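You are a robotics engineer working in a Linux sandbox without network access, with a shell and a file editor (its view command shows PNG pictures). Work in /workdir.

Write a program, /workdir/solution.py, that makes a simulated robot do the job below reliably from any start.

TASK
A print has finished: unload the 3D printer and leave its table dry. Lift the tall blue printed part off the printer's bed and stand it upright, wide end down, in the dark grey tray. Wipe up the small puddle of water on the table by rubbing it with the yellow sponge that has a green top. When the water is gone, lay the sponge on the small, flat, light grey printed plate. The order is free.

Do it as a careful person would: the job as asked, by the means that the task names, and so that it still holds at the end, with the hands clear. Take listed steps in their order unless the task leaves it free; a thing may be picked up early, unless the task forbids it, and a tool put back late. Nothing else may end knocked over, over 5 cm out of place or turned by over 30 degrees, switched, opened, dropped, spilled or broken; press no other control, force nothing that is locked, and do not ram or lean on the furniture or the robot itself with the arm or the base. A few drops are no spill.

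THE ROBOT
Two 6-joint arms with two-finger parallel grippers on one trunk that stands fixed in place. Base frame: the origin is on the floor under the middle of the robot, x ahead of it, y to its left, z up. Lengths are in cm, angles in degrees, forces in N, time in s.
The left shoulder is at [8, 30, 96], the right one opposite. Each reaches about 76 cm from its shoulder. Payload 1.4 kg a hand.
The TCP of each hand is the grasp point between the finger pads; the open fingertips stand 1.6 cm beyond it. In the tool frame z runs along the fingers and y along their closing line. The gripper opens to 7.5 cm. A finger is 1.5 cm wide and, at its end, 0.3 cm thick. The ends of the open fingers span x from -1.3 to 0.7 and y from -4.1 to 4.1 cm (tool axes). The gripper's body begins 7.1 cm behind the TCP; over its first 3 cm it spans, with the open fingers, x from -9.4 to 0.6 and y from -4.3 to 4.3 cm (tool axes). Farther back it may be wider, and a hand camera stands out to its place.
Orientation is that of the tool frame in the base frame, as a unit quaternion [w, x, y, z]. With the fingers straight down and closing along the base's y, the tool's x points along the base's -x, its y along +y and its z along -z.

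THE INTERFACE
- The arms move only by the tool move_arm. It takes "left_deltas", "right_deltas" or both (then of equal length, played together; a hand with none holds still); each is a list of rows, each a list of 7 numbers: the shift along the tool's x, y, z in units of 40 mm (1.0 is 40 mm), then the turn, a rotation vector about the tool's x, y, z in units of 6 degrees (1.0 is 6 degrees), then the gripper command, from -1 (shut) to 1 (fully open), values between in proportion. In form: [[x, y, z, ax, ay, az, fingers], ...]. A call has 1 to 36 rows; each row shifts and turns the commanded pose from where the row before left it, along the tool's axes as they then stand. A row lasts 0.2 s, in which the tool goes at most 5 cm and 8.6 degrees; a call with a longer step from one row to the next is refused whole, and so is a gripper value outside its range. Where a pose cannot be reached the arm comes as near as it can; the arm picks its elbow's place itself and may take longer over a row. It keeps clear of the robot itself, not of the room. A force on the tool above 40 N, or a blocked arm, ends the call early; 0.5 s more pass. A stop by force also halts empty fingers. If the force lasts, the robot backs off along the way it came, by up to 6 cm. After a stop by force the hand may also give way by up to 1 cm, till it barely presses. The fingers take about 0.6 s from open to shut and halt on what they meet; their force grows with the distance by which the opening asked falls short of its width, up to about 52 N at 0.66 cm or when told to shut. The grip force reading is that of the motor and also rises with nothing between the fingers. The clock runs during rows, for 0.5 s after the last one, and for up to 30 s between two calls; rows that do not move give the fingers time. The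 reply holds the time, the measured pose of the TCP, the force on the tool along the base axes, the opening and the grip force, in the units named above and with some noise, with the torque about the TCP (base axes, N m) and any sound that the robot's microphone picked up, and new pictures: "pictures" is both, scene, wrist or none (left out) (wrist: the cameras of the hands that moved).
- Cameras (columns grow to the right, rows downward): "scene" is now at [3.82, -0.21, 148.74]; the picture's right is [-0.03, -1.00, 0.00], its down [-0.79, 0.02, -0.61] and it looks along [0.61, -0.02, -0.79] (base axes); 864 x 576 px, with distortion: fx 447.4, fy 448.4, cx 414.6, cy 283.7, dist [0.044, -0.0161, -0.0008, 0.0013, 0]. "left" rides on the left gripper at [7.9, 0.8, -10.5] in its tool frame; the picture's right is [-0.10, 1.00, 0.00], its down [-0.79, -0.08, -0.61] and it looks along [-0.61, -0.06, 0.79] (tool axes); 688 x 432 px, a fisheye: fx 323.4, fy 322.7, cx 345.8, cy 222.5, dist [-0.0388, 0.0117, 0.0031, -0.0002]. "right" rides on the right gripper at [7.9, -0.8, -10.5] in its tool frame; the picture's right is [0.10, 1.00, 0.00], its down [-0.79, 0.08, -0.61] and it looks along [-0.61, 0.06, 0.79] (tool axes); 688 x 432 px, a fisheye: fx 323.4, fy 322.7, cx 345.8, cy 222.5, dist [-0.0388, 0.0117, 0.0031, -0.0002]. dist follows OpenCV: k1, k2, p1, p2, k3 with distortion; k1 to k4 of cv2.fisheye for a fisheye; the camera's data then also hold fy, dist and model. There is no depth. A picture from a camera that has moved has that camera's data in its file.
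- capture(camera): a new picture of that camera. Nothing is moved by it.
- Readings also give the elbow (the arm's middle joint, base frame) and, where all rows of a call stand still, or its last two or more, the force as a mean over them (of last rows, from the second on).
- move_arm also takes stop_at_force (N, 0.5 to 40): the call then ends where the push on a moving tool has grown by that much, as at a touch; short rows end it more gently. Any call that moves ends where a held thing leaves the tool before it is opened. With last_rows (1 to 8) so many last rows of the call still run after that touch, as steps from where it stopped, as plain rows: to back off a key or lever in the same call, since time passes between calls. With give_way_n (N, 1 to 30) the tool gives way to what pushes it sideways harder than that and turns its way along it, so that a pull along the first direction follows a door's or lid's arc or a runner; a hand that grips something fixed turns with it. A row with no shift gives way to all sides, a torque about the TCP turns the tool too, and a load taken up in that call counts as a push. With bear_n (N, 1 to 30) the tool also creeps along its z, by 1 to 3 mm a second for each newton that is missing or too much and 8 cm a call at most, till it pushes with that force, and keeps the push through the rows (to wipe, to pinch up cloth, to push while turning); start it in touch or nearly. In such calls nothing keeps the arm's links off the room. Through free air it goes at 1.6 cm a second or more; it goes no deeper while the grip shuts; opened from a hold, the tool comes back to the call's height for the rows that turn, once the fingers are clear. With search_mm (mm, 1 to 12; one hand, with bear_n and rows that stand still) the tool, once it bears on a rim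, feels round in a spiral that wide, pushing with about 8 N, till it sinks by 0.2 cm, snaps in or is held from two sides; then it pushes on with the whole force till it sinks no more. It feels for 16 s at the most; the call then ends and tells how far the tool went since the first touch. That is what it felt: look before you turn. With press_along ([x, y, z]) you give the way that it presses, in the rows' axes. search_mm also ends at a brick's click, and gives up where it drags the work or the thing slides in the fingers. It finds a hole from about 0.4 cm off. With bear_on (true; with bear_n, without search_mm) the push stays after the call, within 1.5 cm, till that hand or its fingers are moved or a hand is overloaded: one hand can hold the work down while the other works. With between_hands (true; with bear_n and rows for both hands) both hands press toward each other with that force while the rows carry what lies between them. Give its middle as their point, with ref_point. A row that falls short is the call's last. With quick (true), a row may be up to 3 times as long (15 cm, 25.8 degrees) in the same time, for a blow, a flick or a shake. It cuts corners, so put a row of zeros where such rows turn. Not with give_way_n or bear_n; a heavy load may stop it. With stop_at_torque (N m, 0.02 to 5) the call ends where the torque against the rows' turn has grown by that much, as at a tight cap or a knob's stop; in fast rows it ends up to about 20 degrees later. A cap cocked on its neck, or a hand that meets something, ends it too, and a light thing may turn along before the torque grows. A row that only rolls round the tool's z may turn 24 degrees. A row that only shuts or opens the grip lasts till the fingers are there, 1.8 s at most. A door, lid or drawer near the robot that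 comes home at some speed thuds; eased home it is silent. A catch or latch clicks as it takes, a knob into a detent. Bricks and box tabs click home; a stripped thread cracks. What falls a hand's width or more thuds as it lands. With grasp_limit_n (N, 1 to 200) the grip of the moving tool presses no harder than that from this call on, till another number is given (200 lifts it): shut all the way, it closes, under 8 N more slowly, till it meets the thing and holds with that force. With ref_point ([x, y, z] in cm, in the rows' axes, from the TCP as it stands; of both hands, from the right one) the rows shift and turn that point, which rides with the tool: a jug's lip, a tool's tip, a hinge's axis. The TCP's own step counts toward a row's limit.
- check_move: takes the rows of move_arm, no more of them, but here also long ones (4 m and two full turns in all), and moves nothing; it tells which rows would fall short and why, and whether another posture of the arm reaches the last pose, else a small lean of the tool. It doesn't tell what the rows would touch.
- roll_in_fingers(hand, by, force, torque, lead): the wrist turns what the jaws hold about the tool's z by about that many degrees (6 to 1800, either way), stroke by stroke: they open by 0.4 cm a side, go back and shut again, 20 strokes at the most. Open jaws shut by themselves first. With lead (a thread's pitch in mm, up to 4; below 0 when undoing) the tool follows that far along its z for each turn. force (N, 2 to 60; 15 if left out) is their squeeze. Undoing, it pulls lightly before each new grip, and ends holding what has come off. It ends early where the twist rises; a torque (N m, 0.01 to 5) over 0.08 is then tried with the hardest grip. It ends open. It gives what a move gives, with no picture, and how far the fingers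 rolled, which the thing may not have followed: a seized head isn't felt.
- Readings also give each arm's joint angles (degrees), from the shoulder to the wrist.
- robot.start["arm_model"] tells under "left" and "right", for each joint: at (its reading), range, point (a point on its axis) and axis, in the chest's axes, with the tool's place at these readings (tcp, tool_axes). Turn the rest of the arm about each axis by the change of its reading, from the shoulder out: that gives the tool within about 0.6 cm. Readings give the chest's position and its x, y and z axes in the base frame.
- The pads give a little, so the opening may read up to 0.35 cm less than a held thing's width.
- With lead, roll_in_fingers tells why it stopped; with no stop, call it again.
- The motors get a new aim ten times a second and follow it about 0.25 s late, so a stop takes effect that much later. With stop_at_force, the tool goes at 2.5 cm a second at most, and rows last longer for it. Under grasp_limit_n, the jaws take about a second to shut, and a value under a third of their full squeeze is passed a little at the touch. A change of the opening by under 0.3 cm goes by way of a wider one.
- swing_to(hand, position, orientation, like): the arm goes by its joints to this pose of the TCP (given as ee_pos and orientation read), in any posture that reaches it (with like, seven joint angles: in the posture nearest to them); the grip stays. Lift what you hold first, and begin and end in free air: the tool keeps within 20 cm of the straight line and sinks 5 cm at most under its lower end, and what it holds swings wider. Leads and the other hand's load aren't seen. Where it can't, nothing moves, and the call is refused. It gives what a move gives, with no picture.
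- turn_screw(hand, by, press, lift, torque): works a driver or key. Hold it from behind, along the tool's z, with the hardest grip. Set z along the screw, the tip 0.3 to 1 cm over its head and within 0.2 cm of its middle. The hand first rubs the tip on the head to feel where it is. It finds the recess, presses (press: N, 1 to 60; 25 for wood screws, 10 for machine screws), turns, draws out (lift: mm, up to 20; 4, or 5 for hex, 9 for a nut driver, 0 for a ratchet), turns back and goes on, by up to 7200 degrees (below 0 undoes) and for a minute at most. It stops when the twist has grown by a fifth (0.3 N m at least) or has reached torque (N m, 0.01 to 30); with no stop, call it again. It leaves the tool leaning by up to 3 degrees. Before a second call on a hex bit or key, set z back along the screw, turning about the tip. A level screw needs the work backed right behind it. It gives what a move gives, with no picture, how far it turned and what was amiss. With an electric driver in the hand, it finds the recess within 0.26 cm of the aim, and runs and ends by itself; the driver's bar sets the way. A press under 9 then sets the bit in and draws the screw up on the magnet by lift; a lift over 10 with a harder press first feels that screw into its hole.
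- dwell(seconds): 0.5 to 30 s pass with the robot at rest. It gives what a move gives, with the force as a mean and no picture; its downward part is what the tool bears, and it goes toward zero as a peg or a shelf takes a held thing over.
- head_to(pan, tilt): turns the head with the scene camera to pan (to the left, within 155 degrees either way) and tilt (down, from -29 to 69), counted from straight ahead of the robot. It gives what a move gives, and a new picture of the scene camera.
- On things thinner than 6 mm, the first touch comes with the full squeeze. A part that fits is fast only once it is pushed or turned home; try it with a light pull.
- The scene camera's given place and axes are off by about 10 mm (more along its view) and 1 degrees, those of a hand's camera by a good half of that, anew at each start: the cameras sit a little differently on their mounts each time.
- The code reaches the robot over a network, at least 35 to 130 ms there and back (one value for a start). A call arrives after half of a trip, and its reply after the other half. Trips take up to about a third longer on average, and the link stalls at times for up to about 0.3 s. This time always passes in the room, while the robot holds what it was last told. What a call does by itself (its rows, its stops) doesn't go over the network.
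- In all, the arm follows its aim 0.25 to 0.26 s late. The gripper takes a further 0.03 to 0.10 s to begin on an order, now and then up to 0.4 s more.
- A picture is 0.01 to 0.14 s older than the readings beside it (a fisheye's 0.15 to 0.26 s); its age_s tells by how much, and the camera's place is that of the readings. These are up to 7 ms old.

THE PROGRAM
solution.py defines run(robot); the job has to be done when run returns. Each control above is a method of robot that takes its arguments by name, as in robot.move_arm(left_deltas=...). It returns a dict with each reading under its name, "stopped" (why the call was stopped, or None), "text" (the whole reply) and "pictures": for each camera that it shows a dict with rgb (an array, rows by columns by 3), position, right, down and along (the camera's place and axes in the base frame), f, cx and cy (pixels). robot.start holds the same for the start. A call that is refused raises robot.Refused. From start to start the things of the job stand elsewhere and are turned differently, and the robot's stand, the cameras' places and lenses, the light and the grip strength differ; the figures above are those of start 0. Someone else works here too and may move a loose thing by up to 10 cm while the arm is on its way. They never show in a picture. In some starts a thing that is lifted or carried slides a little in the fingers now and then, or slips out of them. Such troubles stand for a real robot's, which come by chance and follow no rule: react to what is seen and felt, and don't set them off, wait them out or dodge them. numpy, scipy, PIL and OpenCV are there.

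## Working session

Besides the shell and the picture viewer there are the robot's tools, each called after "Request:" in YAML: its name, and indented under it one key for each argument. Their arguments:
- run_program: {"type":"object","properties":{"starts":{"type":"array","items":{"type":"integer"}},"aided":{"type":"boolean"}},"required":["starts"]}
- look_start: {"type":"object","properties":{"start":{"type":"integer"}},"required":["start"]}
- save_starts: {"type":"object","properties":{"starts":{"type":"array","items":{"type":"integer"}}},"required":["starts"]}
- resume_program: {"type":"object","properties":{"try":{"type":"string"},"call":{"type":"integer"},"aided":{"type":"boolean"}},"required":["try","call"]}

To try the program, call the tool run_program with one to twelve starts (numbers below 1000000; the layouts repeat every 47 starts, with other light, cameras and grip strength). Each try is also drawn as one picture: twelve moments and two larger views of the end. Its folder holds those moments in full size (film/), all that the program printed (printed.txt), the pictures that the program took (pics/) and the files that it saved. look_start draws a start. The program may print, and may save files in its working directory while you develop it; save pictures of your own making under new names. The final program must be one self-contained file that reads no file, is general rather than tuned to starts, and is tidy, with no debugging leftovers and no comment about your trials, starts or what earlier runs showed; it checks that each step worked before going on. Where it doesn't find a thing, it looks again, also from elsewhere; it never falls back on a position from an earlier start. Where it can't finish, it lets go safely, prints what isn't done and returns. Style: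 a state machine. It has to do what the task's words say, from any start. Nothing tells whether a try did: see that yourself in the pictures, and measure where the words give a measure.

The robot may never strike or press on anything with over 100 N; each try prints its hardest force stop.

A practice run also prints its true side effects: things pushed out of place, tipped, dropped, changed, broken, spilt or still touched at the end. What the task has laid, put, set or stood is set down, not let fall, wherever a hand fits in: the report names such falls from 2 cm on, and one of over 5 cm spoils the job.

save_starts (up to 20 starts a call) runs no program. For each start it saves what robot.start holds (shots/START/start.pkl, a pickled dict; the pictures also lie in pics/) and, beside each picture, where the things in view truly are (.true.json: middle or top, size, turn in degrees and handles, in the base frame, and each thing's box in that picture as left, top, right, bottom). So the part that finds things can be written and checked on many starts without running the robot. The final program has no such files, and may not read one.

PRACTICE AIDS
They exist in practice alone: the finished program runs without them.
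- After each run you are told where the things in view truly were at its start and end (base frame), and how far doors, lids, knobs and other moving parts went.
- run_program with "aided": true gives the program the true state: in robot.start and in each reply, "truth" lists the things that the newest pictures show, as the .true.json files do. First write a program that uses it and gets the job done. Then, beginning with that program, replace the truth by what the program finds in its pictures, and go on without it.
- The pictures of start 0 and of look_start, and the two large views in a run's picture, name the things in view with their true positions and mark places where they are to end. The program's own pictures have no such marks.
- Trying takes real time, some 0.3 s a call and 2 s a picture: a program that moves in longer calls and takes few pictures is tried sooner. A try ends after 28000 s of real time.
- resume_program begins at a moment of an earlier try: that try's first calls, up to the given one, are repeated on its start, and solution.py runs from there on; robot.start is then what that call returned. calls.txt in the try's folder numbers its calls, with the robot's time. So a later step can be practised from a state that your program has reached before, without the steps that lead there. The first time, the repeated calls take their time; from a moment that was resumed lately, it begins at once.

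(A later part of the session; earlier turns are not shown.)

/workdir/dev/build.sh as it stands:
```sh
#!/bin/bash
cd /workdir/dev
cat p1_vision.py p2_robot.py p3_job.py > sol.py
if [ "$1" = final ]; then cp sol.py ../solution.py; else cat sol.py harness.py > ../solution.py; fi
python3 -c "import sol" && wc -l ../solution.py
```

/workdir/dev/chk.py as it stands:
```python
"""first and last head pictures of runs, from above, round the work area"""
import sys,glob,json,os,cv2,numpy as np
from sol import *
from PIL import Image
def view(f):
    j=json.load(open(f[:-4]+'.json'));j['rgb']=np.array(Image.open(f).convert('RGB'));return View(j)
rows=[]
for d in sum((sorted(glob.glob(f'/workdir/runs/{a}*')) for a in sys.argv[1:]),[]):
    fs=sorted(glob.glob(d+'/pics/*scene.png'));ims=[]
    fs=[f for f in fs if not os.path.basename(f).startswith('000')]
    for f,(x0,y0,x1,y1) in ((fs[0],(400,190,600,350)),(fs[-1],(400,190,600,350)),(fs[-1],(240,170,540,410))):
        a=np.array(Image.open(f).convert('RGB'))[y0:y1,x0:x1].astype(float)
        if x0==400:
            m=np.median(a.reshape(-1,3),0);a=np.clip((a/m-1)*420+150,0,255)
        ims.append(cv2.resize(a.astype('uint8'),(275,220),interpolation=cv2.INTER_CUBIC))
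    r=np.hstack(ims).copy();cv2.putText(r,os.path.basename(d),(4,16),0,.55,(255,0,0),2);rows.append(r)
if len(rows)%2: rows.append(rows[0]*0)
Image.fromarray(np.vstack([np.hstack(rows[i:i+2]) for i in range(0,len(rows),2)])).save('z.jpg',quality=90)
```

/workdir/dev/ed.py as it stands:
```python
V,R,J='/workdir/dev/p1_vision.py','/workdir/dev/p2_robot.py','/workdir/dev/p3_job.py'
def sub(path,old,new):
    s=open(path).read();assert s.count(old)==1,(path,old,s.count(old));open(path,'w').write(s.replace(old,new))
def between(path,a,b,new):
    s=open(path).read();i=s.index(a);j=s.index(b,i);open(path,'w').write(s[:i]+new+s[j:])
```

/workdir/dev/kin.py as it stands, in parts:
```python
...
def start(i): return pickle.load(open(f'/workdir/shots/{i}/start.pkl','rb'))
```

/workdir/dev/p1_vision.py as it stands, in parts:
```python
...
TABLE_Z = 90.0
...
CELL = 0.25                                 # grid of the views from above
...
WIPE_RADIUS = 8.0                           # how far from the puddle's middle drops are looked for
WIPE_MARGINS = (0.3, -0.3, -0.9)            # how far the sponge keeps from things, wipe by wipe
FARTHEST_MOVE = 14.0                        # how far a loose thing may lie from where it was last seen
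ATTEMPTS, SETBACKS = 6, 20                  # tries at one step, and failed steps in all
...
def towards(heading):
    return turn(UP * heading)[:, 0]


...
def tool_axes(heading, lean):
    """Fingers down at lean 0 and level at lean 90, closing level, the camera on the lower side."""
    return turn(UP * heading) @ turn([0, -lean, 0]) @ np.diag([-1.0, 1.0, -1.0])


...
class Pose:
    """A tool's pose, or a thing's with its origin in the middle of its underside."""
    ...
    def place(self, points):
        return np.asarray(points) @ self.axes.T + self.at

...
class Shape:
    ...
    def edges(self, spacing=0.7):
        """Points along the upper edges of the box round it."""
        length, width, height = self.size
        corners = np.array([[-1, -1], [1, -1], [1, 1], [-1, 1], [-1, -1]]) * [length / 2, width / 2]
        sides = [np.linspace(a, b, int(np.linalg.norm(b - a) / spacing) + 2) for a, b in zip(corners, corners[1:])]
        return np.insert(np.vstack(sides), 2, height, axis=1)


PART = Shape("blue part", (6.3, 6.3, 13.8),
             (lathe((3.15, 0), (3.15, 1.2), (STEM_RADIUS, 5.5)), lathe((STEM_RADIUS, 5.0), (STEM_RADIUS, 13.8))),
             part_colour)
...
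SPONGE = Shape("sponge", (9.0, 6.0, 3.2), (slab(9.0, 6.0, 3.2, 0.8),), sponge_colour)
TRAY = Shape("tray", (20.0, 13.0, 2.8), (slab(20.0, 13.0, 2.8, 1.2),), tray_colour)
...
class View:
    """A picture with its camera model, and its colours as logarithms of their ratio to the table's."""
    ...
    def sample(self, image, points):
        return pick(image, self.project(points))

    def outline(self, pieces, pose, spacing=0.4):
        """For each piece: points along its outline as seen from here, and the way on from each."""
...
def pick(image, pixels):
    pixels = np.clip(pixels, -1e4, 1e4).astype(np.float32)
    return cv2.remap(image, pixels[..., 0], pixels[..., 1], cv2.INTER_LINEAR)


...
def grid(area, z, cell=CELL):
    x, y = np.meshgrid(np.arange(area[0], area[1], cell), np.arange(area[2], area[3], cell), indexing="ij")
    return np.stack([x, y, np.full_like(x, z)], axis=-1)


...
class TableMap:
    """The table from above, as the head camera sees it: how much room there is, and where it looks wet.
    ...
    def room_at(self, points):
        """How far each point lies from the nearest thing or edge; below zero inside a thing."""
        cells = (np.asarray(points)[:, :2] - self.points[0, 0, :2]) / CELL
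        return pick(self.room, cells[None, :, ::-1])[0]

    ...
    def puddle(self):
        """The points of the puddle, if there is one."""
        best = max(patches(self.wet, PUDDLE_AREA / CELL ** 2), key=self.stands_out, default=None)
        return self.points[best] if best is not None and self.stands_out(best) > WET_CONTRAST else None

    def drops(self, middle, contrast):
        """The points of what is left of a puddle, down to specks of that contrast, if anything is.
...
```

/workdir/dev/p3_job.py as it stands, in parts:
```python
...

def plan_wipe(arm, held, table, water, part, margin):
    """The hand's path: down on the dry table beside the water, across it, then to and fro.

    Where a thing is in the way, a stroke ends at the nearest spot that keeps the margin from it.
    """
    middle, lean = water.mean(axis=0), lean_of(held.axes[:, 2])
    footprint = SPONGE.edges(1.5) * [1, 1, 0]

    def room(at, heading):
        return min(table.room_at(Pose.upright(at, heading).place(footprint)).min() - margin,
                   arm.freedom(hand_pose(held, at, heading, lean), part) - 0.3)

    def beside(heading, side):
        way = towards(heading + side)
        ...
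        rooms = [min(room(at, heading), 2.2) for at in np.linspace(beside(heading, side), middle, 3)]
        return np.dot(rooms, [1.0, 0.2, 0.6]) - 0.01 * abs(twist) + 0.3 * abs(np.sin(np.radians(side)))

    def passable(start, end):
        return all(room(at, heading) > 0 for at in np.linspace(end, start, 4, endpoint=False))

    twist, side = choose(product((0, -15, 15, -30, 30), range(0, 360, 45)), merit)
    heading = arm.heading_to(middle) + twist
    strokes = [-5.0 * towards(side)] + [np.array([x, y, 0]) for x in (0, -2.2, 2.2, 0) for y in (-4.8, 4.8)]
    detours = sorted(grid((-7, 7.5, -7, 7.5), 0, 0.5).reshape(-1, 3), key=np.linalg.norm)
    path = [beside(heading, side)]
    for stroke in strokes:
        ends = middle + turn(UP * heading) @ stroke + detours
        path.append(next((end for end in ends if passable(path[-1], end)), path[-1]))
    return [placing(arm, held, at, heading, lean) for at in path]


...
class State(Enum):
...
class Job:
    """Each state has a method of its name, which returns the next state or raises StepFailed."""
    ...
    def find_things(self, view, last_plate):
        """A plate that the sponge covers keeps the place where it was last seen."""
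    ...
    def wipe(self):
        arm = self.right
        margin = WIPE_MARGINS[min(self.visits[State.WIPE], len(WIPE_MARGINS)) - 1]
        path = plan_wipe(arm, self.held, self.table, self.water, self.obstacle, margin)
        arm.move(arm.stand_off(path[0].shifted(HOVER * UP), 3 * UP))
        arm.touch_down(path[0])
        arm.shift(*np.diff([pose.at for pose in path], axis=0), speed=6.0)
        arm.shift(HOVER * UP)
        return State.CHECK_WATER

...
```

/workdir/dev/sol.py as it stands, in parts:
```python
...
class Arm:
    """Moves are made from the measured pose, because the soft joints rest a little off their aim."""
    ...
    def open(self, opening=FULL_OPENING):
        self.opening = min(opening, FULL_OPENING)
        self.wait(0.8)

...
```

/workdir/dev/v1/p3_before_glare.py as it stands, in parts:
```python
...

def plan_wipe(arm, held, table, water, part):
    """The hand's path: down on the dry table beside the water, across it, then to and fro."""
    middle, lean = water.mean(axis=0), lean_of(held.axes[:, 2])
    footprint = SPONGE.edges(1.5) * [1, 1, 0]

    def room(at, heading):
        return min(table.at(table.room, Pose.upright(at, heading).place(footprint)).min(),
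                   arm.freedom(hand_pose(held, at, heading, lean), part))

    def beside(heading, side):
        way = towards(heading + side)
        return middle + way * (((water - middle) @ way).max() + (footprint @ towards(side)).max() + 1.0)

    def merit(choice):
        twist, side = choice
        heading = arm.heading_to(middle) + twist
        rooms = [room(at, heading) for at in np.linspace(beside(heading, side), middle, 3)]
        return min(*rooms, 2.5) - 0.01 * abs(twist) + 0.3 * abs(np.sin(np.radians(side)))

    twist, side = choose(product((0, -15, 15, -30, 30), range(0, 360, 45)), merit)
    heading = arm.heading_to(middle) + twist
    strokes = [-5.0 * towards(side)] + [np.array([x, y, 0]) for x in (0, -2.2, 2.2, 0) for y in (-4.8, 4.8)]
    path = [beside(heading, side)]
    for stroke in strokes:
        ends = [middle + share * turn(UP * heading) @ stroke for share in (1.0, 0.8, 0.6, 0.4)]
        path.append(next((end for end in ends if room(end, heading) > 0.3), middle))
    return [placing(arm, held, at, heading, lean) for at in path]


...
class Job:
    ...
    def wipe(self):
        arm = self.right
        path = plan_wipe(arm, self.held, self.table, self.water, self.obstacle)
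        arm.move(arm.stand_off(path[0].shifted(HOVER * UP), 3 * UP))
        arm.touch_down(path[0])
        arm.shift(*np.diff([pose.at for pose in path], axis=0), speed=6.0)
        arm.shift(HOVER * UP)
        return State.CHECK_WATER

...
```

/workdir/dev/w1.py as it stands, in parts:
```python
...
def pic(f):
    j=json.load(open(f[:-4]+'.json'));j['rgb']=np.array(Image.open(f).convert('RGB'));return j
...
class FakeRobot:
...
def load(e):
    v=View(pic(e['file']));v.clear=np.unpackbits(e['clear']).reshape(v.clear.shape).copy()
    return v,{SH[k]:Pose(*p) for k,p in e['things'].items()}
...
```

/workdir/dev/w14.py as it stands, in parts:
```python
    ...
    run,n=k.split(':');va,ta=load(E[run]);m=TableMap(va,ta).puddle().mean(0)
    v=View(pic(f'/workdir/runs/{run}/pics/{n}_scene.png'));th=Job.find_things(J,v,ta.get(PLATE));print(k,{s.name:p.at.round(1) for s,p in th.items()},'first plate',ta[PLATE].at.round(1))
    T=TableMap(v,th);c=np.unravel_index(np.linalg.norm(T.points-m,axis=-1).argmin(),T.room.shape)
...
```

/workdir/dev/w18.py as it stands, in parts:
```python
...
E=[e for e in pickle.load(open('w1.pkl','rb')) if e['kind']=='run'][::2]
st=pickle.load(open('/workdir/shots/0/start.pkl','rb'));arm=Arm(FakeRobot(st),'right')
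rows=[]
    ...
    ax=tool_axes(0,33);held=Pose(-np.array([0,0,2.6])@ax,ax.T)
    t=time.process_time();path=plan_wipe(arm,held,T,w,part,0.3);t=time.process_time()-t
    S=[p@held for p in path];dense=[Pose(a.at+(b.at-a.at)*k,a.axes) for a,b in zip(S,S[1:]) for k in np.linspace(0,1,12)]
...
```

```bash
cd /workdir/dev; python3 chk.py 031_; awk '/== SET_PART/{p=1} /== GRASP_SPONGE/{p=0} p' ../runs/031_start774174/trace.txt | cut -c1-170; grep "fit tray" ../runs/031_start774174/trace.txt | cut -c1-170
```

```text
== SET_PART
  #37 t=60.7 l n=1 d=0.0 at=[ 67.27  29.13 118.45] hd=-1 lean=104.2 w=3.08 F=[5.4, -0.6, 0.3] PIC 
    fit blue part hand: mid [ 67.75  29.14 114.7 ] yaw -0 tilt [ 0.2 -3.1] agr 0.88/0.75 truth [67.1, 29.1, 115.6] -90.0 6
  #38 t=61.9 head_to {'pan': 0, 'tilt': 47}
    fit foot of the blue part head: mid [ 68.45  29.22 109.56] yaw -0 tilt [ 0.2 -3.1] agr 0.83/0.65 truth [67.1, 29.1, 115.6] -90.0 6
    fit tray head: mid [64.5   3.28 91.4 ] yaw 102 tilt [-0.  0.] agr 0.83/1.00 truth [64.4, 3.6, 91.4] -77.0 0
  #39 t=64.1 l n=7 d=11.1 at=[ 67.17  29.17 108.95] hd=-1 lean=105.6 w=3.08 F=[1.7, -0.5, 2.0]  
  #40 t=67.7 l n=15 d=26.5 at=[ 66.23   2.97 106.16] hd=-15 lean=84.9 w=3.08 F=[-9.2, 6.1, -3.5]  
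  #41 t=68.4 l n=1 d=0.0 at=[ 66.23   2.96 106.19] hd=-15 lean=84.9 w=3.08 F=[-5.9, 3.3, -2.3] PIC 
    fit blue part hand: mid [ 65.55   3.22 102.41] yaw -14 tilt [ 5.7 16.6] agr 0.94/0.76 truth [65.2, 3.2, 103.3] -104.0 14
  #42 t=69.6 head_to {'pan': 0, 'tilt': 47}
    fit foot of the blue part head: mid [63.34  3.34 97.55] yaw -14 tilt [ 5.7 16.6] agr 0.79/0.59 truth [65.2, 3.2, 103.3] -104.0 14
    fit tray head: mid [64.96  3.76 91.4 ] yaw 102 tilt [-0.  0.] agr 0.70/0.47 truth [64.4, 3.6, 91.4] -77.0 0
    touch_down to [ 66.39   4.7  100.47]
  #43 t=71.1 l n=3 d=1.8 at=[ 66.59   4.25 105.42] hd=-13 lean=84.4 w=3.08 F=[6.1, -3.9, 0.3]  
  #44 t=72.0 l n=2 d=1.2 at=[ 66.47   4.59 106.03] hd=-13 lean=85.4 w=3.08 F=[8.2, -5.2, 0.3]  
  #45 t=73.3 l n=4 d=3.0 at=[ 66.28   4.71 104.94] hd=-13 lean=87.0 w=3.08 F=[-0.7, -0.6, 0.8]  
  #46 t=74.1 l n=1 d=0.6 at=[ 66.31   4.73 104.34] hd=-13 lean=87.0 w=3.08 F=[5.0, -2.1, 0.1]  
  #47 t=74.8 l n=1 d=0.6 at=[ 66.29   4.73 103.72] hd=-13 lean=86.9 w=3.08 F=[1.1, 0.6, 1.7]  
  #48 t=75.6 l n=1 d=0.6 at=[ 66.36   4.7  103.16] hd=-13 lean=87.0 w=3.08 F=[2.7, -1.8, 1.1]  
  #49 t=76.3 l n=1 d=0.6 at=[ 66.36   4.73 102.53] hd=-13 lean=86.9 w=3.08 F=[-2.2, 0.8, 1.7]  
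  #50 t=77.1 l n=1 d=0.6 at=[ 66.36   4.71 101.8 ] hd=-13 lean=86.9 w=3.08 F=[1.1, -2.0, 1.3]  
  #51 t=77.8 l n=1 d=0.6 at=[ 66.49   4.66 101.26] hd=-13 lean=86.9 w=3.08 F=[4.5, -2.7, 1.8]  
  #52 t=78.5 l n=1 d=0.6 at=[ 66.49   4.67 100.71] hd=-13 lean=87.0 w=3.08 F=[-0.2, 0.0, 2.4]  
  #53 t=79.3 l n=1 d=0.6 at=[ 66.52   4.64 100.58] hd=-13 lean=87.5 w=3.08 F=[0.1, 0.1, 2.6]  
  #54 t=80.0 l n=1 d=0.6 at=[ 66.54   4.63 100.53] hd=-13 lean=88.5 w=3.08 F=[-0.9, -1.0, 2.2]  
    touch 0.06 above expected, height_error -1.15
  #55 t=80.8 l n=1 d=0.0 at=[ 66.54   4.63 100.54] hd=-13 lean=88.5 w=3.08 F=[-0.8, -1.2, 2.4] PIC 
    release [65.6, 4.5, 97.7] 10 hand [ 66.54   4.63 100.54] hd -13
  #56 t=82.3 l n=4 d=0.0 at=[ 66.61   4.61 100.37] hd=-13 lean=88.5 w=4.08 F=[-0.9, -0.2, 1.4]  
  #57 t=83.9 l n=4 d=0.0 at=[ 66.64   4.64 100.36] hd=-13 lean=88.5 w=7.48 F=[-0.8, -0.9, 1.4]  
  #58 t=86.0 l n=8 d=12.5 at=[ 56.29   7.23 105.37] hd=-13 lean=88.0 w=7.48 F=[7.9, -3.7, -0.3]  
  #59 t=88.7 l n=11 d=33.5 at=[ 33.54  32.87 102.8 ] hd=0 lean=39.7 w=7.48 F=[0.9, -2.6, -4.6]  
    held at [10.57  0.12 -1.86] lean 102.4
== SURVEY
  #60 t=91.1 l n=9 d=25.2 at=[ 21.12  55.89 103.12] hd=59 lean=20.5 w=7.48 F=[-0.6, -2.8, -3.1]  
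  #61 t=92.1 head_to {'pan': 0, 'tilt': 47}
    fit blue part head: mid [65.31  5.14 96.9 ] yaw 0 tilt [-0. -0.] agr 0.87/1.00 truth [64.3, 5.0, 97.3] -102.0 0
    fit sponge head: mid [ 44.72 -20.57  91.6 ] yaw 140 tilt [-0. -0.] agr 0.90/1.00 truth [45.2, -20.7, 91.6]  
    fit tray head: mid [64.9   3.74 91.4 ] yaw 102 tilt [-0.  0.] agr 0.79/0.77 truth [64.4, 3.6, 91.4] -77.0 0
    fit plate head: mid [42.1  -0.27 90.7 ] yaw 139 tilt [-0.  0.] agr 0.95/1.00 truth [42.3, -0.6, 90.7] 140.0 0
    water (array([ 56.62, -14.83,  90.  ]), 22.5625) ['the table is still wet', 'the sponge does not lie on the plate'] headcorr [-0.17 -0.04 -0.03] [ 0.05 -0.23 -0.02]
    fit tray head: mid [64.73  3.24 91.4 ] yaw 102 tilt [-0.  0.] agr 0.81/1.00 truth [64.4, 3.6, 91.4] -77.0 0
    fit tray head: mid [64.5   3.28 91.4 ] yaw 102 tilt [-0.  0.] agr 0.83/1.00 truth [64.4, 3.6, 91.4] -77.0 0
    fit tray head: mid [64.96  3.76 91.4 ] yaw 102 tilt [-0.  0.] agr 0.70/0.47 truth [64.4, 3.6, 91.4] -77.0 0
    fit tray head: mid [64.9   3.74 91.4 ] yaw 102 tilt [-0.  0.] agr 0.79/0.77 truth [64.4, 3.6, 91.4] -77.0 0
    fit tray head: mid [65.01  3.89 91.4 ] yaw 102 tilt [0. 0.] agr 0.80/0.77 truth [64.4, 3.6, 91.4] -77.0 0
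    fit tray head: mid [64.84  5.22 91.4 ] yaw 98 tilt [0. 0.] agr 0.81/0.79 truth [64.2, 4.9, 91.4] -81.0 0
    fit tray head: mid [64.84  5.22 91.4 ] yaw 98 tilt [0. 0.] agr 0.80/0.79 truth [64.2, 4.9, 91.4] -81.0 0
```

View /workdir/dev/z.jpg

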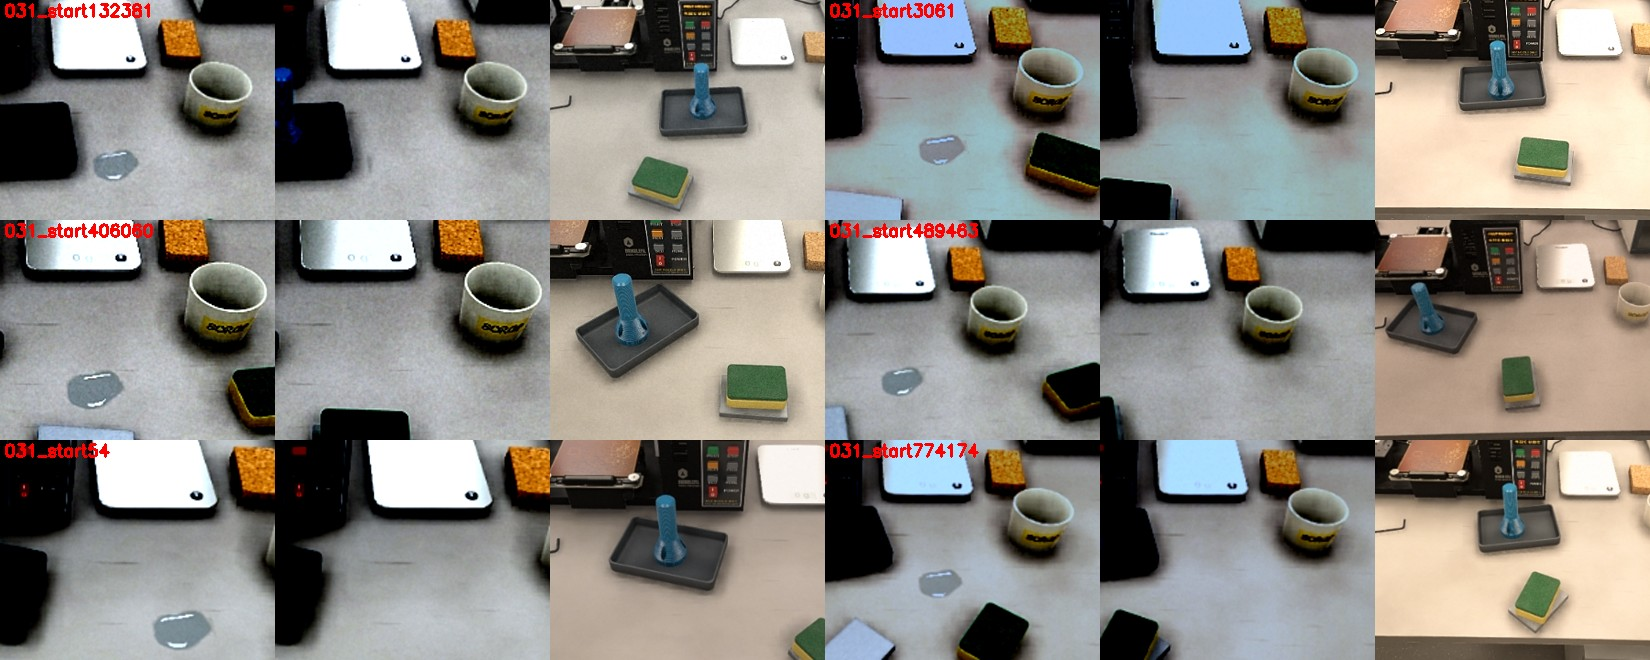

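```bash
cd /workdir/dev; for r in 774174 132381; do awk '/== CHECK_WATER/{p=1} /== LAY_SPONGE/{p=0} p' ../runs/031_start$r/trace.txt | grep -v "fit blue\|fit plate" | cut -c1-160; echo; done; ls ../runs/031_start132381/pics/*scene.png ../runs/031_start774174/pics/*scene.png | xargs -n1 basename | tr '\n' ' '
```

```text
== CHECK_WATER
  #76 t=115.5 r n=4 d=5.6 at=[ 41.94 -18.29 102.36] hd=-36 lean=32.7 w=3.88 F=[-3.5, -2.2, -3.1]  
  #77 t=117.7 r n=8 d=23.6 at=[ 42.58 -41.84 103.36] hd=-16 lean=34.3 w=3.88 F=[-6.1, 1.5, -4.4]  
  #78 t=118.4 r n=1 d=0.0 at=[ 42.56 -41.87 103.38] hd=-16 lean=34.3 w=3.88 F=[-3.3, 1.4, -2.2] PIC 
    fit sponge hand: mid [ 42.4  -42.   102.45] yaw -16 tilt [-0.3 -0.2] agr 0.88/0.60 truth [42.7, -41.6, 101.6]  
  #79 t=119.6 head_to {'pan': 0, 'tilt': 47}
    fit tray head: mid [65.01  3.89 91.4 ] yaw 102 tilt [0. 0.] agr 0.80/0.77 truth [64.4, 3.6, 91.4] -77.0 0
    water (array([ 56.82, -14.45,  90.  ]), 25.75)  headcorr [-0.23 -0.05  0.45] [ 0.08 -0.3   0.1 ]
    held at [ 1.52 -0.16  2.02] lean 34.1
== WIPE
  #80 t=122.6 r n=9 d=25.8 at=[ 59.58 -21.83 102.95] hd=17 lean=35.8 w=3.88 F=[-12.5, -2.4, -5.9]  
  #81 t=124.3 r n=6 d=0.0 at=[ 59.47 -21.81 102.79] hd=17 lean=35.3 w=3.88 F=[-10.5, -1.3, -6.0]  
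    touch_down to [ 59.15 -21.66  92.94]
  #82 t=125.9 r n=5 d=3.9 at=[ 59.03 -21.69  97.96] hd=17 lean=32.6 w=3.88 F=[4.4, 1.3, 1.9]  
  #83 t=126.8 r n=2 d=1.0 at=[ 59.12 -21.6   98.36] hd=17 lean=33.3 w=3.88 F=[3.9, 0.3, 0.5]  
  #84 t=128.2 r n=4 d=3.0 at=[ 59.21 -21.59  95.62] hd=17 lean=33.5 w=3.88 F=[13.2, 1.3, 2.9]  
  #85 t=129.0 r n=1 d=0.6 at=[ 59.22 -21.59  95.07] hd=17 lean=33.6 w=3.88 F=[12.1, 1.8, 1.9]  
  #86 t=129.7 r n=1 d=0.6 at=[ 59.25 -21.61  94.42] hd=17 lean=33.5 w=3.88 F=[6.5, 0.5, 1.1]  
  #87 t=130.5 r n=1 d=0.6 at=[ 59.25 -21.58  93.92] hd=17 lean=33.8 w=3.88 F=[9.3, 1.1, 1.6]  
  #88 t=131.2 r n=1 d=0.6 at=[ 59.33 -21.56  93.71] hd=17 lean=34.1 w=3.88 F=[9.4, 0.8, 2.7]  
  #89 t=132.0 r n=1 d=0.6 at=[ 59.41 -21.54  93.38] hd=17 lean=34.3 w=3.9 F=[10.8, 0.7, 4.1]  
    touch 0.44 above expected, height_error 0.42
  #90 t=139.7 r n=36 d=5.4 at=[ 56.53 -16.37  93.44] hd=18 lean=35.5 w=3.88 F=[5.8, 2.8, 1.7]  
  #91 t=147.4 r n=36 d=1.8 at=[ 58.01 -15.77  93.45] hd=18 lean=35.3 w=3.88 F=[1.0, 1.3, 0.4]  
  #92 t=150.2 r n=11 d=7.3 at=[55.78 -9.7  93.55] hd=18 lean=35.2 w=3.88 F=[-4.2, -2.7, -0.9]  
  #93 t=151.5 r n=4 d=6.0 at=[55.58 -9.58 99.69] hd=18 lean=35.1 w=3.88 F=[-12.3, -6.6, -5.2]  
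    held at [ 1.52 -0.16  2.02] lean 34.1
== CHECK_WATER
  #94 t=152.5 r n=2 d=2.3 at=[ 55.63  -9.63 102.25] hd=18 lean=35.4 w=3.88 F=[-7.8, -4.0, -3.6]  
  #95 t=154.2 r n=6 d=0.0 at=[ 55.64  -9.63 102.24] hd=18 lean=35.4 w=3.88 F=[-7.6, -4.5, -3.5]  
  #96 t=156.9 r n=11 d=34.3 at=[ 43.11 -41.94 102.58] hd=-15 lean=33.1 w=3.88 F=[5.1, -1.1, 2.8]  
  #97 t=157.7 r n=1 d=0.0 at=[ 43.09 -41.99 102.56] hd=-15 lean=33.1 w=3.88 F=[3.3, -1.3, 1.0] PIC 
    fit sponge hand: mid [ 42.93 -42.14 101.67] yaw -15 tilt [-0.1  1. ] agr 0.88/0.59 truth [43.2, -41.7, 100.8]  
  #98 t=158.8 head_to {'pan': 0, 'tilt': 47}
    fit tray head: mid [64.84  5.22 91.4 ] yaw 98 tilt [0. 0.] agr 0.81/0.79 truth [64.2, 4.9, 91.4] -81.0 0
    water None  headcorr [-0.23 -0.05  0.45] [ 0.08 -0.3   0.1 ]
    held at [ 1.48 -0.18  2.01] lean 34.1

== CHECK_WATER
  #65 t=103.0 r n=3 d=5.2 at=[ 33.43 -20.31 101.92] hd=-61 lean=31.8 w=3.86 F=[-3.7, -3.6, -3.9]  
  #66 t=105.2 r n=8 d=23.1 at=[ 42.59 -41.64 103.21] hd=-15 lean=31.6 w=3.85 F=[-6.4, 2.4, -4.8]  
  #67 t=106.0 r n=1 d=0.0 at=[ 42.58 -41.65 103.21] hd=-15 lean=31.6 w=3.86 F=[-3.8, 2.4, -2.8] PIC 
    fit sponge hand: mid [ 42.48 -41.59 102.05] yaw -15 tilt [-0.   0.3] agr 0.88/0.63 truth [42.5, -41.6, 101.9]  
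  #68 t=107.2 head_to {'pan': 0, 'tilt': 47}
    fit tray head: NONE of 2 truth [56.3, 1.5, 91.4] -87.0 0
    fit tray head: mid [56.51  0.87 91.4 ] yaw 92 tilt [0. 0.] agr 0.89/0.80 truth [56.3, 1.5, 91.4] -87.0 0
    water (array([ 51.79, -15.6 ,  90.  ]), 22.3125)  headcorr [0.24 0.21 0.49] [-0.04  0.46  0.77]
    held at [1.55 0.03 2.28] lean 31.9
== WIPE
  #69 t=111.4 r n=7 d=21.1 at=[ 52.44 -23.03 102.42] hd=3 lean=32.9 w=3.59 F=[-10.1, -2.4, -5.0]  
    touch_down to [ 52.2  -22.82  93.  ]
  #70 t=113.0 r n=5 d=3.4 at=[ 52.24 -22.8   99.16] hd=2 lean=31.5 w=3.59 F=[-1.4, -0.5, 2.3]  
  #71 t=114.4 r n=4 d=3.0 at=[ 52.31 -22.81  96.11] hd=2 lean=31.5 w=3.59 F=[1.0, 1.1, 1.7]  
  #72 t=115.2 r n=1 d=0.6 at=[ 52.3  -22.78  95.57] hd=2 lean=31.5 w=3.59 F=[1.3, 0.0, 1.9]  
  #73 t=116.0 r n=1 d=0.6 at=[ 52.31 -22.81  95.03] hd=2 lean=31.7 w=3.59 F=[1.4, 0.3, 1.3]  
  #74 t=116.9 r n=1 d=0.6 at=[ 52.29 -22.78  94.53] hd=2 lean=31.8 w=3.59 F=[-1.2, -0.6, 0.6]  
  #75 t=117.7 r n=1 d=0.6 at=[ 52.27 -22.83  93.97] hd=2 lean=31.8 w=3.59 F=[4.7, 0.7, 1.9]  
  #76 t=118.5 r n=1 d=0.6 at=[ 52.29 -22.8   93.54] hd=2 lean=32.0 w=3.59 F=[0.3, 0.0, 1.9]  
  #77 t=119.4 r n=1 d=0.6 at=[ 52.43 -22.76  93.01] hd=2 lean=32.2 w=3.6 F=[0.8, 0.0, 2.3]  
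  #78 t=120.2 r n=1 d=0.6 at=[ 52.49 -22.77  92.74] hd=2 lean=32.5 w=3.6 F=[1.7, -0.1, 4.3]  
  #79 t=121.0 r n=1 d=0.6 at=[ 52.61 -22.75  92.49] hd=2 lean=33.0 w=3.61 F=[1.5, 0.2, 5.8]  
    touch -0.51 above expected, height_error 0.25
  #80 t=128.8 r n=36 d=6.9 at=[ 51.48 -15.44  92.44] hd=3 lean=33.4 w=3.61 F=[-3.8, 0.7, 2.8]  
  #81 t=134.0 r n=23 d=2.7 at=[ 52.73 -14.3   92.54] hd=1 lean=34.7 w=3.6 F=[-5.4, -4.1, 1.2]  
  #82 t=135.5 r n=4 d=6.0 at=[ 52.06 -13.83  96.91] hd=2 lean=31.7 w=3.59 F=[-2.6, -1.3, -1.4]  
    held at [1.55 0.03 2.28] lean 31.9
== CHECK_WATER
  #83 t=136.7 r n=3 d=5.1 at=[ 52.17 -13.76 102.14] hd=2 lean=31.8 w=3.59 F=[-8.6, -4.7, -5.3]  
  #84 t=139.3 r n=10 d=29.6 at=[ 43.33 -42.   102.76] hd=-15 lean=31.1 w=3.59 F=[6.4, -1.8, 3.8]  
  #85 t=140.1 r n=1 d=0.0 at=[ 43.33 -42.   102.75] hd=-15 lean=31.1 w=3.59 F=[4.2, -1.3, 1.3] PIC 
    fit sponge hand: mid [ 43.35 -42.03 101.4 ] yaw -15 tilt [0.1 0.8] agr 0.87/0.65 truth [43.3, -42.0, 101.3]  
  #86 t=141.3 head_to {'pan': 0, 'tilt': 47}
    fit tray head: NONE of 2 truth [56.3, 1.5, 91.4] -87.0 0
    fit tray head: mid [56.52  0.87 91.4 ] yaw 92 tilt [0. 0.] agr 0.88/0.80 truth [56.3, 1.5, 91.4] -87.0 0
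    water None  headcorr [0.24 0.21 0.49] [-0.04  0.46  0.77]
    held at [ 1.53 -0.02  2.53] lean 31.9

000_scene.png 012_scene.png 036_scene.png 041_scene.png 060_scene.png 083_scene.png 105_scene.png 124_scene.png 000_scene.png 016_scene.png 048_scene.png 053_scene.png 076_scene.png 098_scene.png 121_scene.png 142_scene.png 
```

```bash
cd /workdir/dev; cat > w19.py <<'E'
"""before / after a wipe, with the logged plan"""
from w1 import *
cols=[]
for arg in sys.argv[1:]:
    run,a,b=arg.split(':');ims=[]
    for n in (a,b):
        v=View(pic(f'/workdir/runs/{run}/pics/{n}_scene.png'));th=Job.find_things(J,v,None);th.pop(SPONGE,None);T=TableMap(v,th)
        if n==a:
            w=T.puddle();m=w.mean(0)
            st=pickle.load(open('/workdir/shots/0/start.pkl','rb'));arm=Arm(FakeRobot(st),'right');ax=tool_axes(0,33);held=Pose(-np.array([0,0,2.6])@ax,ax.T)
            S=[p@held for p in plan_wipe(arm,held,T,w,th[PART],0.3)]
        P=grid((m[0]-16,m[0]+16,m[1]-16,m[1]+16),TABLE_Z,.08);im=np.ascontiguousarray(v.sample(v.rgb,P).astype('uint8')[::-1,::-1])
        px=lambda q:np.int32((m[:2]+16-q[...,:2])[...,::-1]/.08)
        room=T.room_at(P.reshape(-1,3)[:1]) ; R=pick(T.room,((P[...,:2]-T.points[0,0,:2])/CELL)[...,::-1])[::-1,::-1]
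        if n==a:
            for i,s in enumerate(S): cv2.polylines(im,[px(s.place(SPONGE.edges()))],True,(255,0,0) if i==0 else (0,120,0),1)
            im[np.abs(R)<.1]=(0,0,255)
            for s,p in th.items():
                if s is TRAY: cv2.polylines(im,[px(p.place(TRAY.edges()))],True,(255,255,0),1)
            ims.append(im[:400,:400])
        else:
            ims.append(im[:400,:400]);sp=pick(T.speckle,((P[...,:2]-T.points[0,0,:2])/CELL)[...,::-1])[::-1,::-1]
            g=np.dstack([np.clip(60+4000*sp,0,255).astype('uint8')]*3);g[R<0.3,0]=140;ims.append(g[:400,:400])
            print(run,[ (c,None if (d:=T.drops(m,c)) is None else len(d)) for c in (.015,.02,.025)])
    cols.append(np.hstack(ims))
Image.fromarray(np.vstack(cols)).save('z.jpg',quality=88)
E
python3 w19.py 031_start774174:098:121 031_start132381:083:105
```

```text
031_start774174 [(0.015, None), (0.02, None), (0.025, None)]
031_start132381 [(0.015, 19), (0.02, None), (0.025, None)]
```

View /workdir/dev/z.jpg

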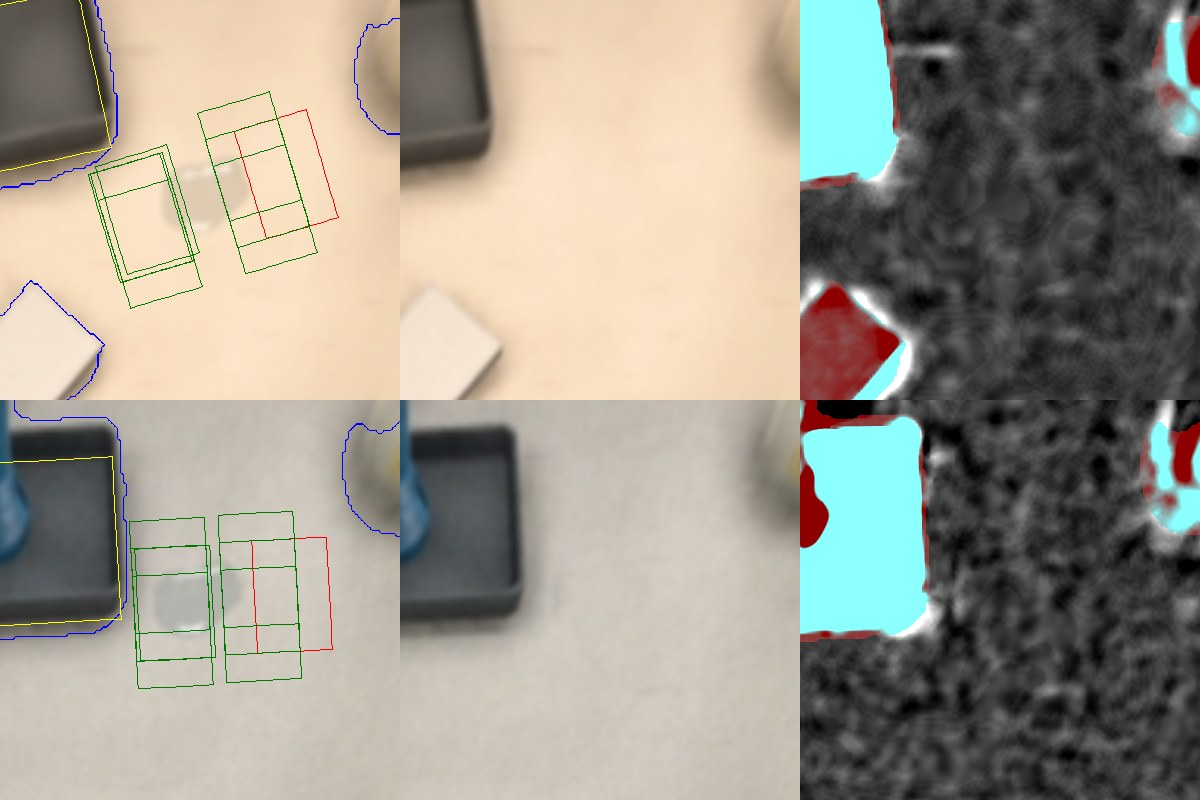

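```bash
cd /workdir/dev; python3 - <<'E'
from ed import *
sub(V,"WIPE_MARGINS = (0.3, -0.3, -0.9)            # how far the sponge keeps from things, wipe by wipe\n",
"""WIPE_OVERLAP = 2.8                          # how far the sponge's outline has to pass the water's edge
WIPE_MARGIN = (-1.0, 1.3)                   # least and most that this outline keeps from things
""")
sub(J,"def plan_wipe(arm, held, table, water, part, margin):","def plan_wipe(arm, held, table, water, part):")
sub(J,"""    Where a thing is in the way, a stroke ends at the nearest spot that keeps the margin from it.
    \"\"\"
""","""    Where a thing is in the way a stroke ends short of it, by as much as the water allows. The squeezed
    sponge is narrower than its outline.
    \"\"\"
    margin = np.clip(table.room_at(water).min() - WIPE_OVERLAP, *WIPE_MARGIN)
""")
sub(J,"""    strokes = [-5.0 * towards(side)] + [np.array([x, y, 0]) for x in (0, -2.2, 2.2, 0) for y in (-4.8, 4.8)]
""","""    lanes = (0, -2.2, 2.2, -2.2, 2.2, 0)
    strokes = [-5.0 * towards(side)] + [[x, y * (-1) ** k, 0] for k, x in enumerate(lanes) for y in (-4.8, 4.8)]
""")
sub(J,"""        margin = WIPE_MARGINS[min(self.visits[State.WIPE], len(WIPE_MARGINS)) - 1]
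        path = plan_wipe(arm, self.held, self.table, self.water, self.obstacle, margin)
""","""        path = plan_wipe(arm, self.held, self.table, self.water, self.obstacle)
""")
E
./build.sh; sed -i 's/,part,0.3)/,part)/' w18.py; sed -i 's/th\[PART\],0.3)/th[PART])/' w19.py; python3 w18.py | sed 's/np.float64//g'
```

```text
1555 ../solution.py
[('023_start132381', (1.9), 0.2), ('023_start406060', (2.2), 0.1), ('018_start42', (2.5), 0.2), ('023_start774174', (2.5), 0.1), ('021_start60', (2.5), 0.1), ('020_start54', (2.6), 0.0), ('023_start355011', (2.6), 0.0), ('015_start32', (2.6), 0.0), ('023_start658831', (2.6), 0.0), ('021_start55', (2.6), 0.0), ('015_start34', (2.6), 0.1), ('019_start52', (2.6), 0.0), ('018_start41', (2.6), 0.0), ('023_start256075', (2.6), 0.0)] 0.2119551510000015
```

View /workdir/dev/z.jpg

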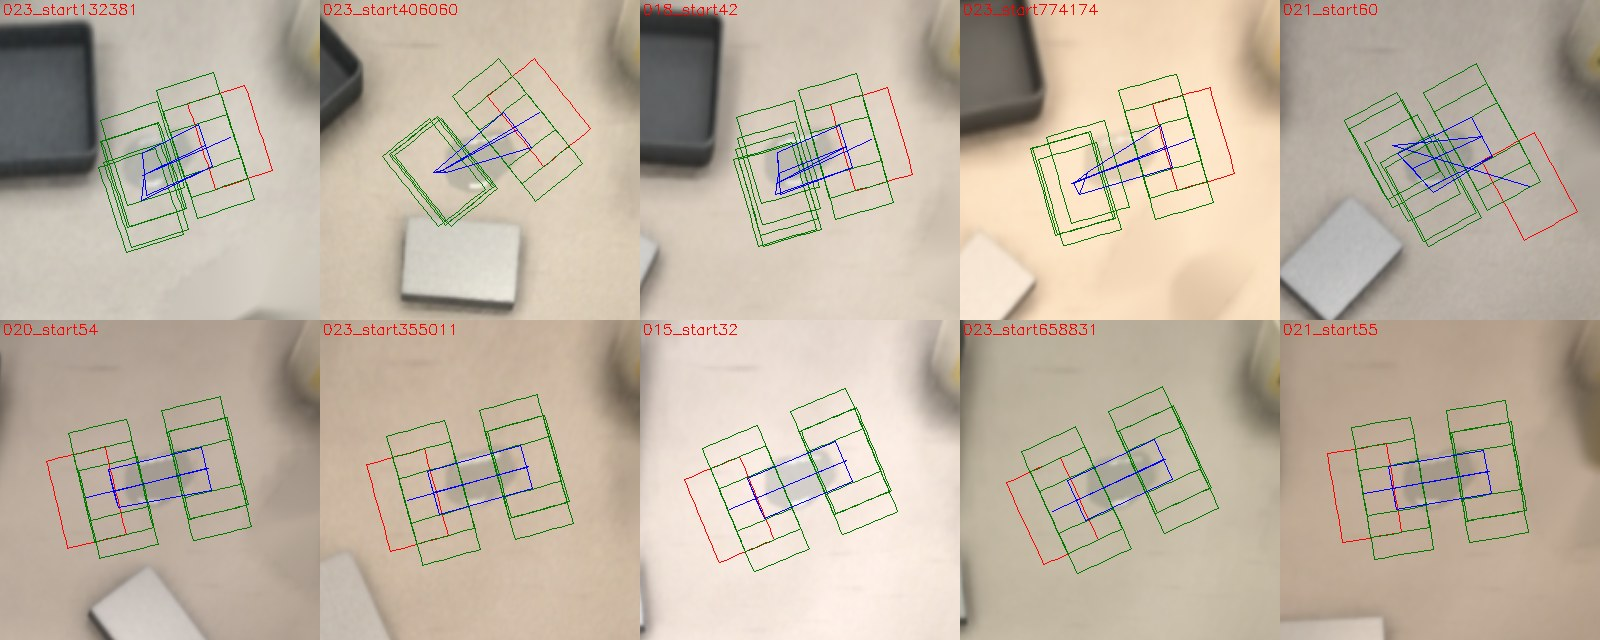

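```bash
cd /workdir; ls; ls dev; wc -l dev/p*.py solution.py; cat dev/build.sh
```

```text
dev
pics
runs
shots
solution.py
start0
a1.py
a2.py
a3.py
a4.py
build.sh
cam.py
chk.py
e1.py
e2.py
e3.py
e4.py
e5.py
ed.py
final_v1.py
harness.py
inject1.py
inject2.py
inject3.py
kin.py
lg.py
lib0.py
m0.jpg
m1.jpg
m2.jpg
m3.jpg
mont.py
ov.py
p1_vision.py
p2_robot.py
p3_job.py
reach.py
sol.py
summ.py
t1.py
t10.py
t11.py
t12.py
t13.py
t14.py
t15.py
t16.py
t17.py
t18.py
t19.py
t2.py
t20.py
t21.py
t22.py
t23.py
t24.py
t25.py
t26.py
t27.py
t28.py
t29.py
t3.py
t30.py
t31.py
t4.py
t5.py
t6.py
t7.py
t8.py
t9.py
v1
w1.pkl
w1.py
w10.py
w11.py
w12.py
w13.py
w14.py
w15.pkl
w15.py
w16.py
w17.py
w18.py
w19.py
w2.py
w3.py
w4.py
w5.py
w6.py
w7.py
w8.py
w9.py
z.jpg
z.py
z1.jpg
   641 dev/p1_vision.py
   234 dev/p2_robot.py
   578 dev/p3_job.py
  1555 solution.py
  3008 total
#!/bin/bash
cd /workdir/dev
cat p1_vision.py p2_robot.py p3_job.py > sol.py
if [ "$1" = final ]; then cp sol.py ../solution.py; else cat sol.py harness.py > ../solution.py; fi
python3 -c "import sol" && wc -l ../solution.py
```

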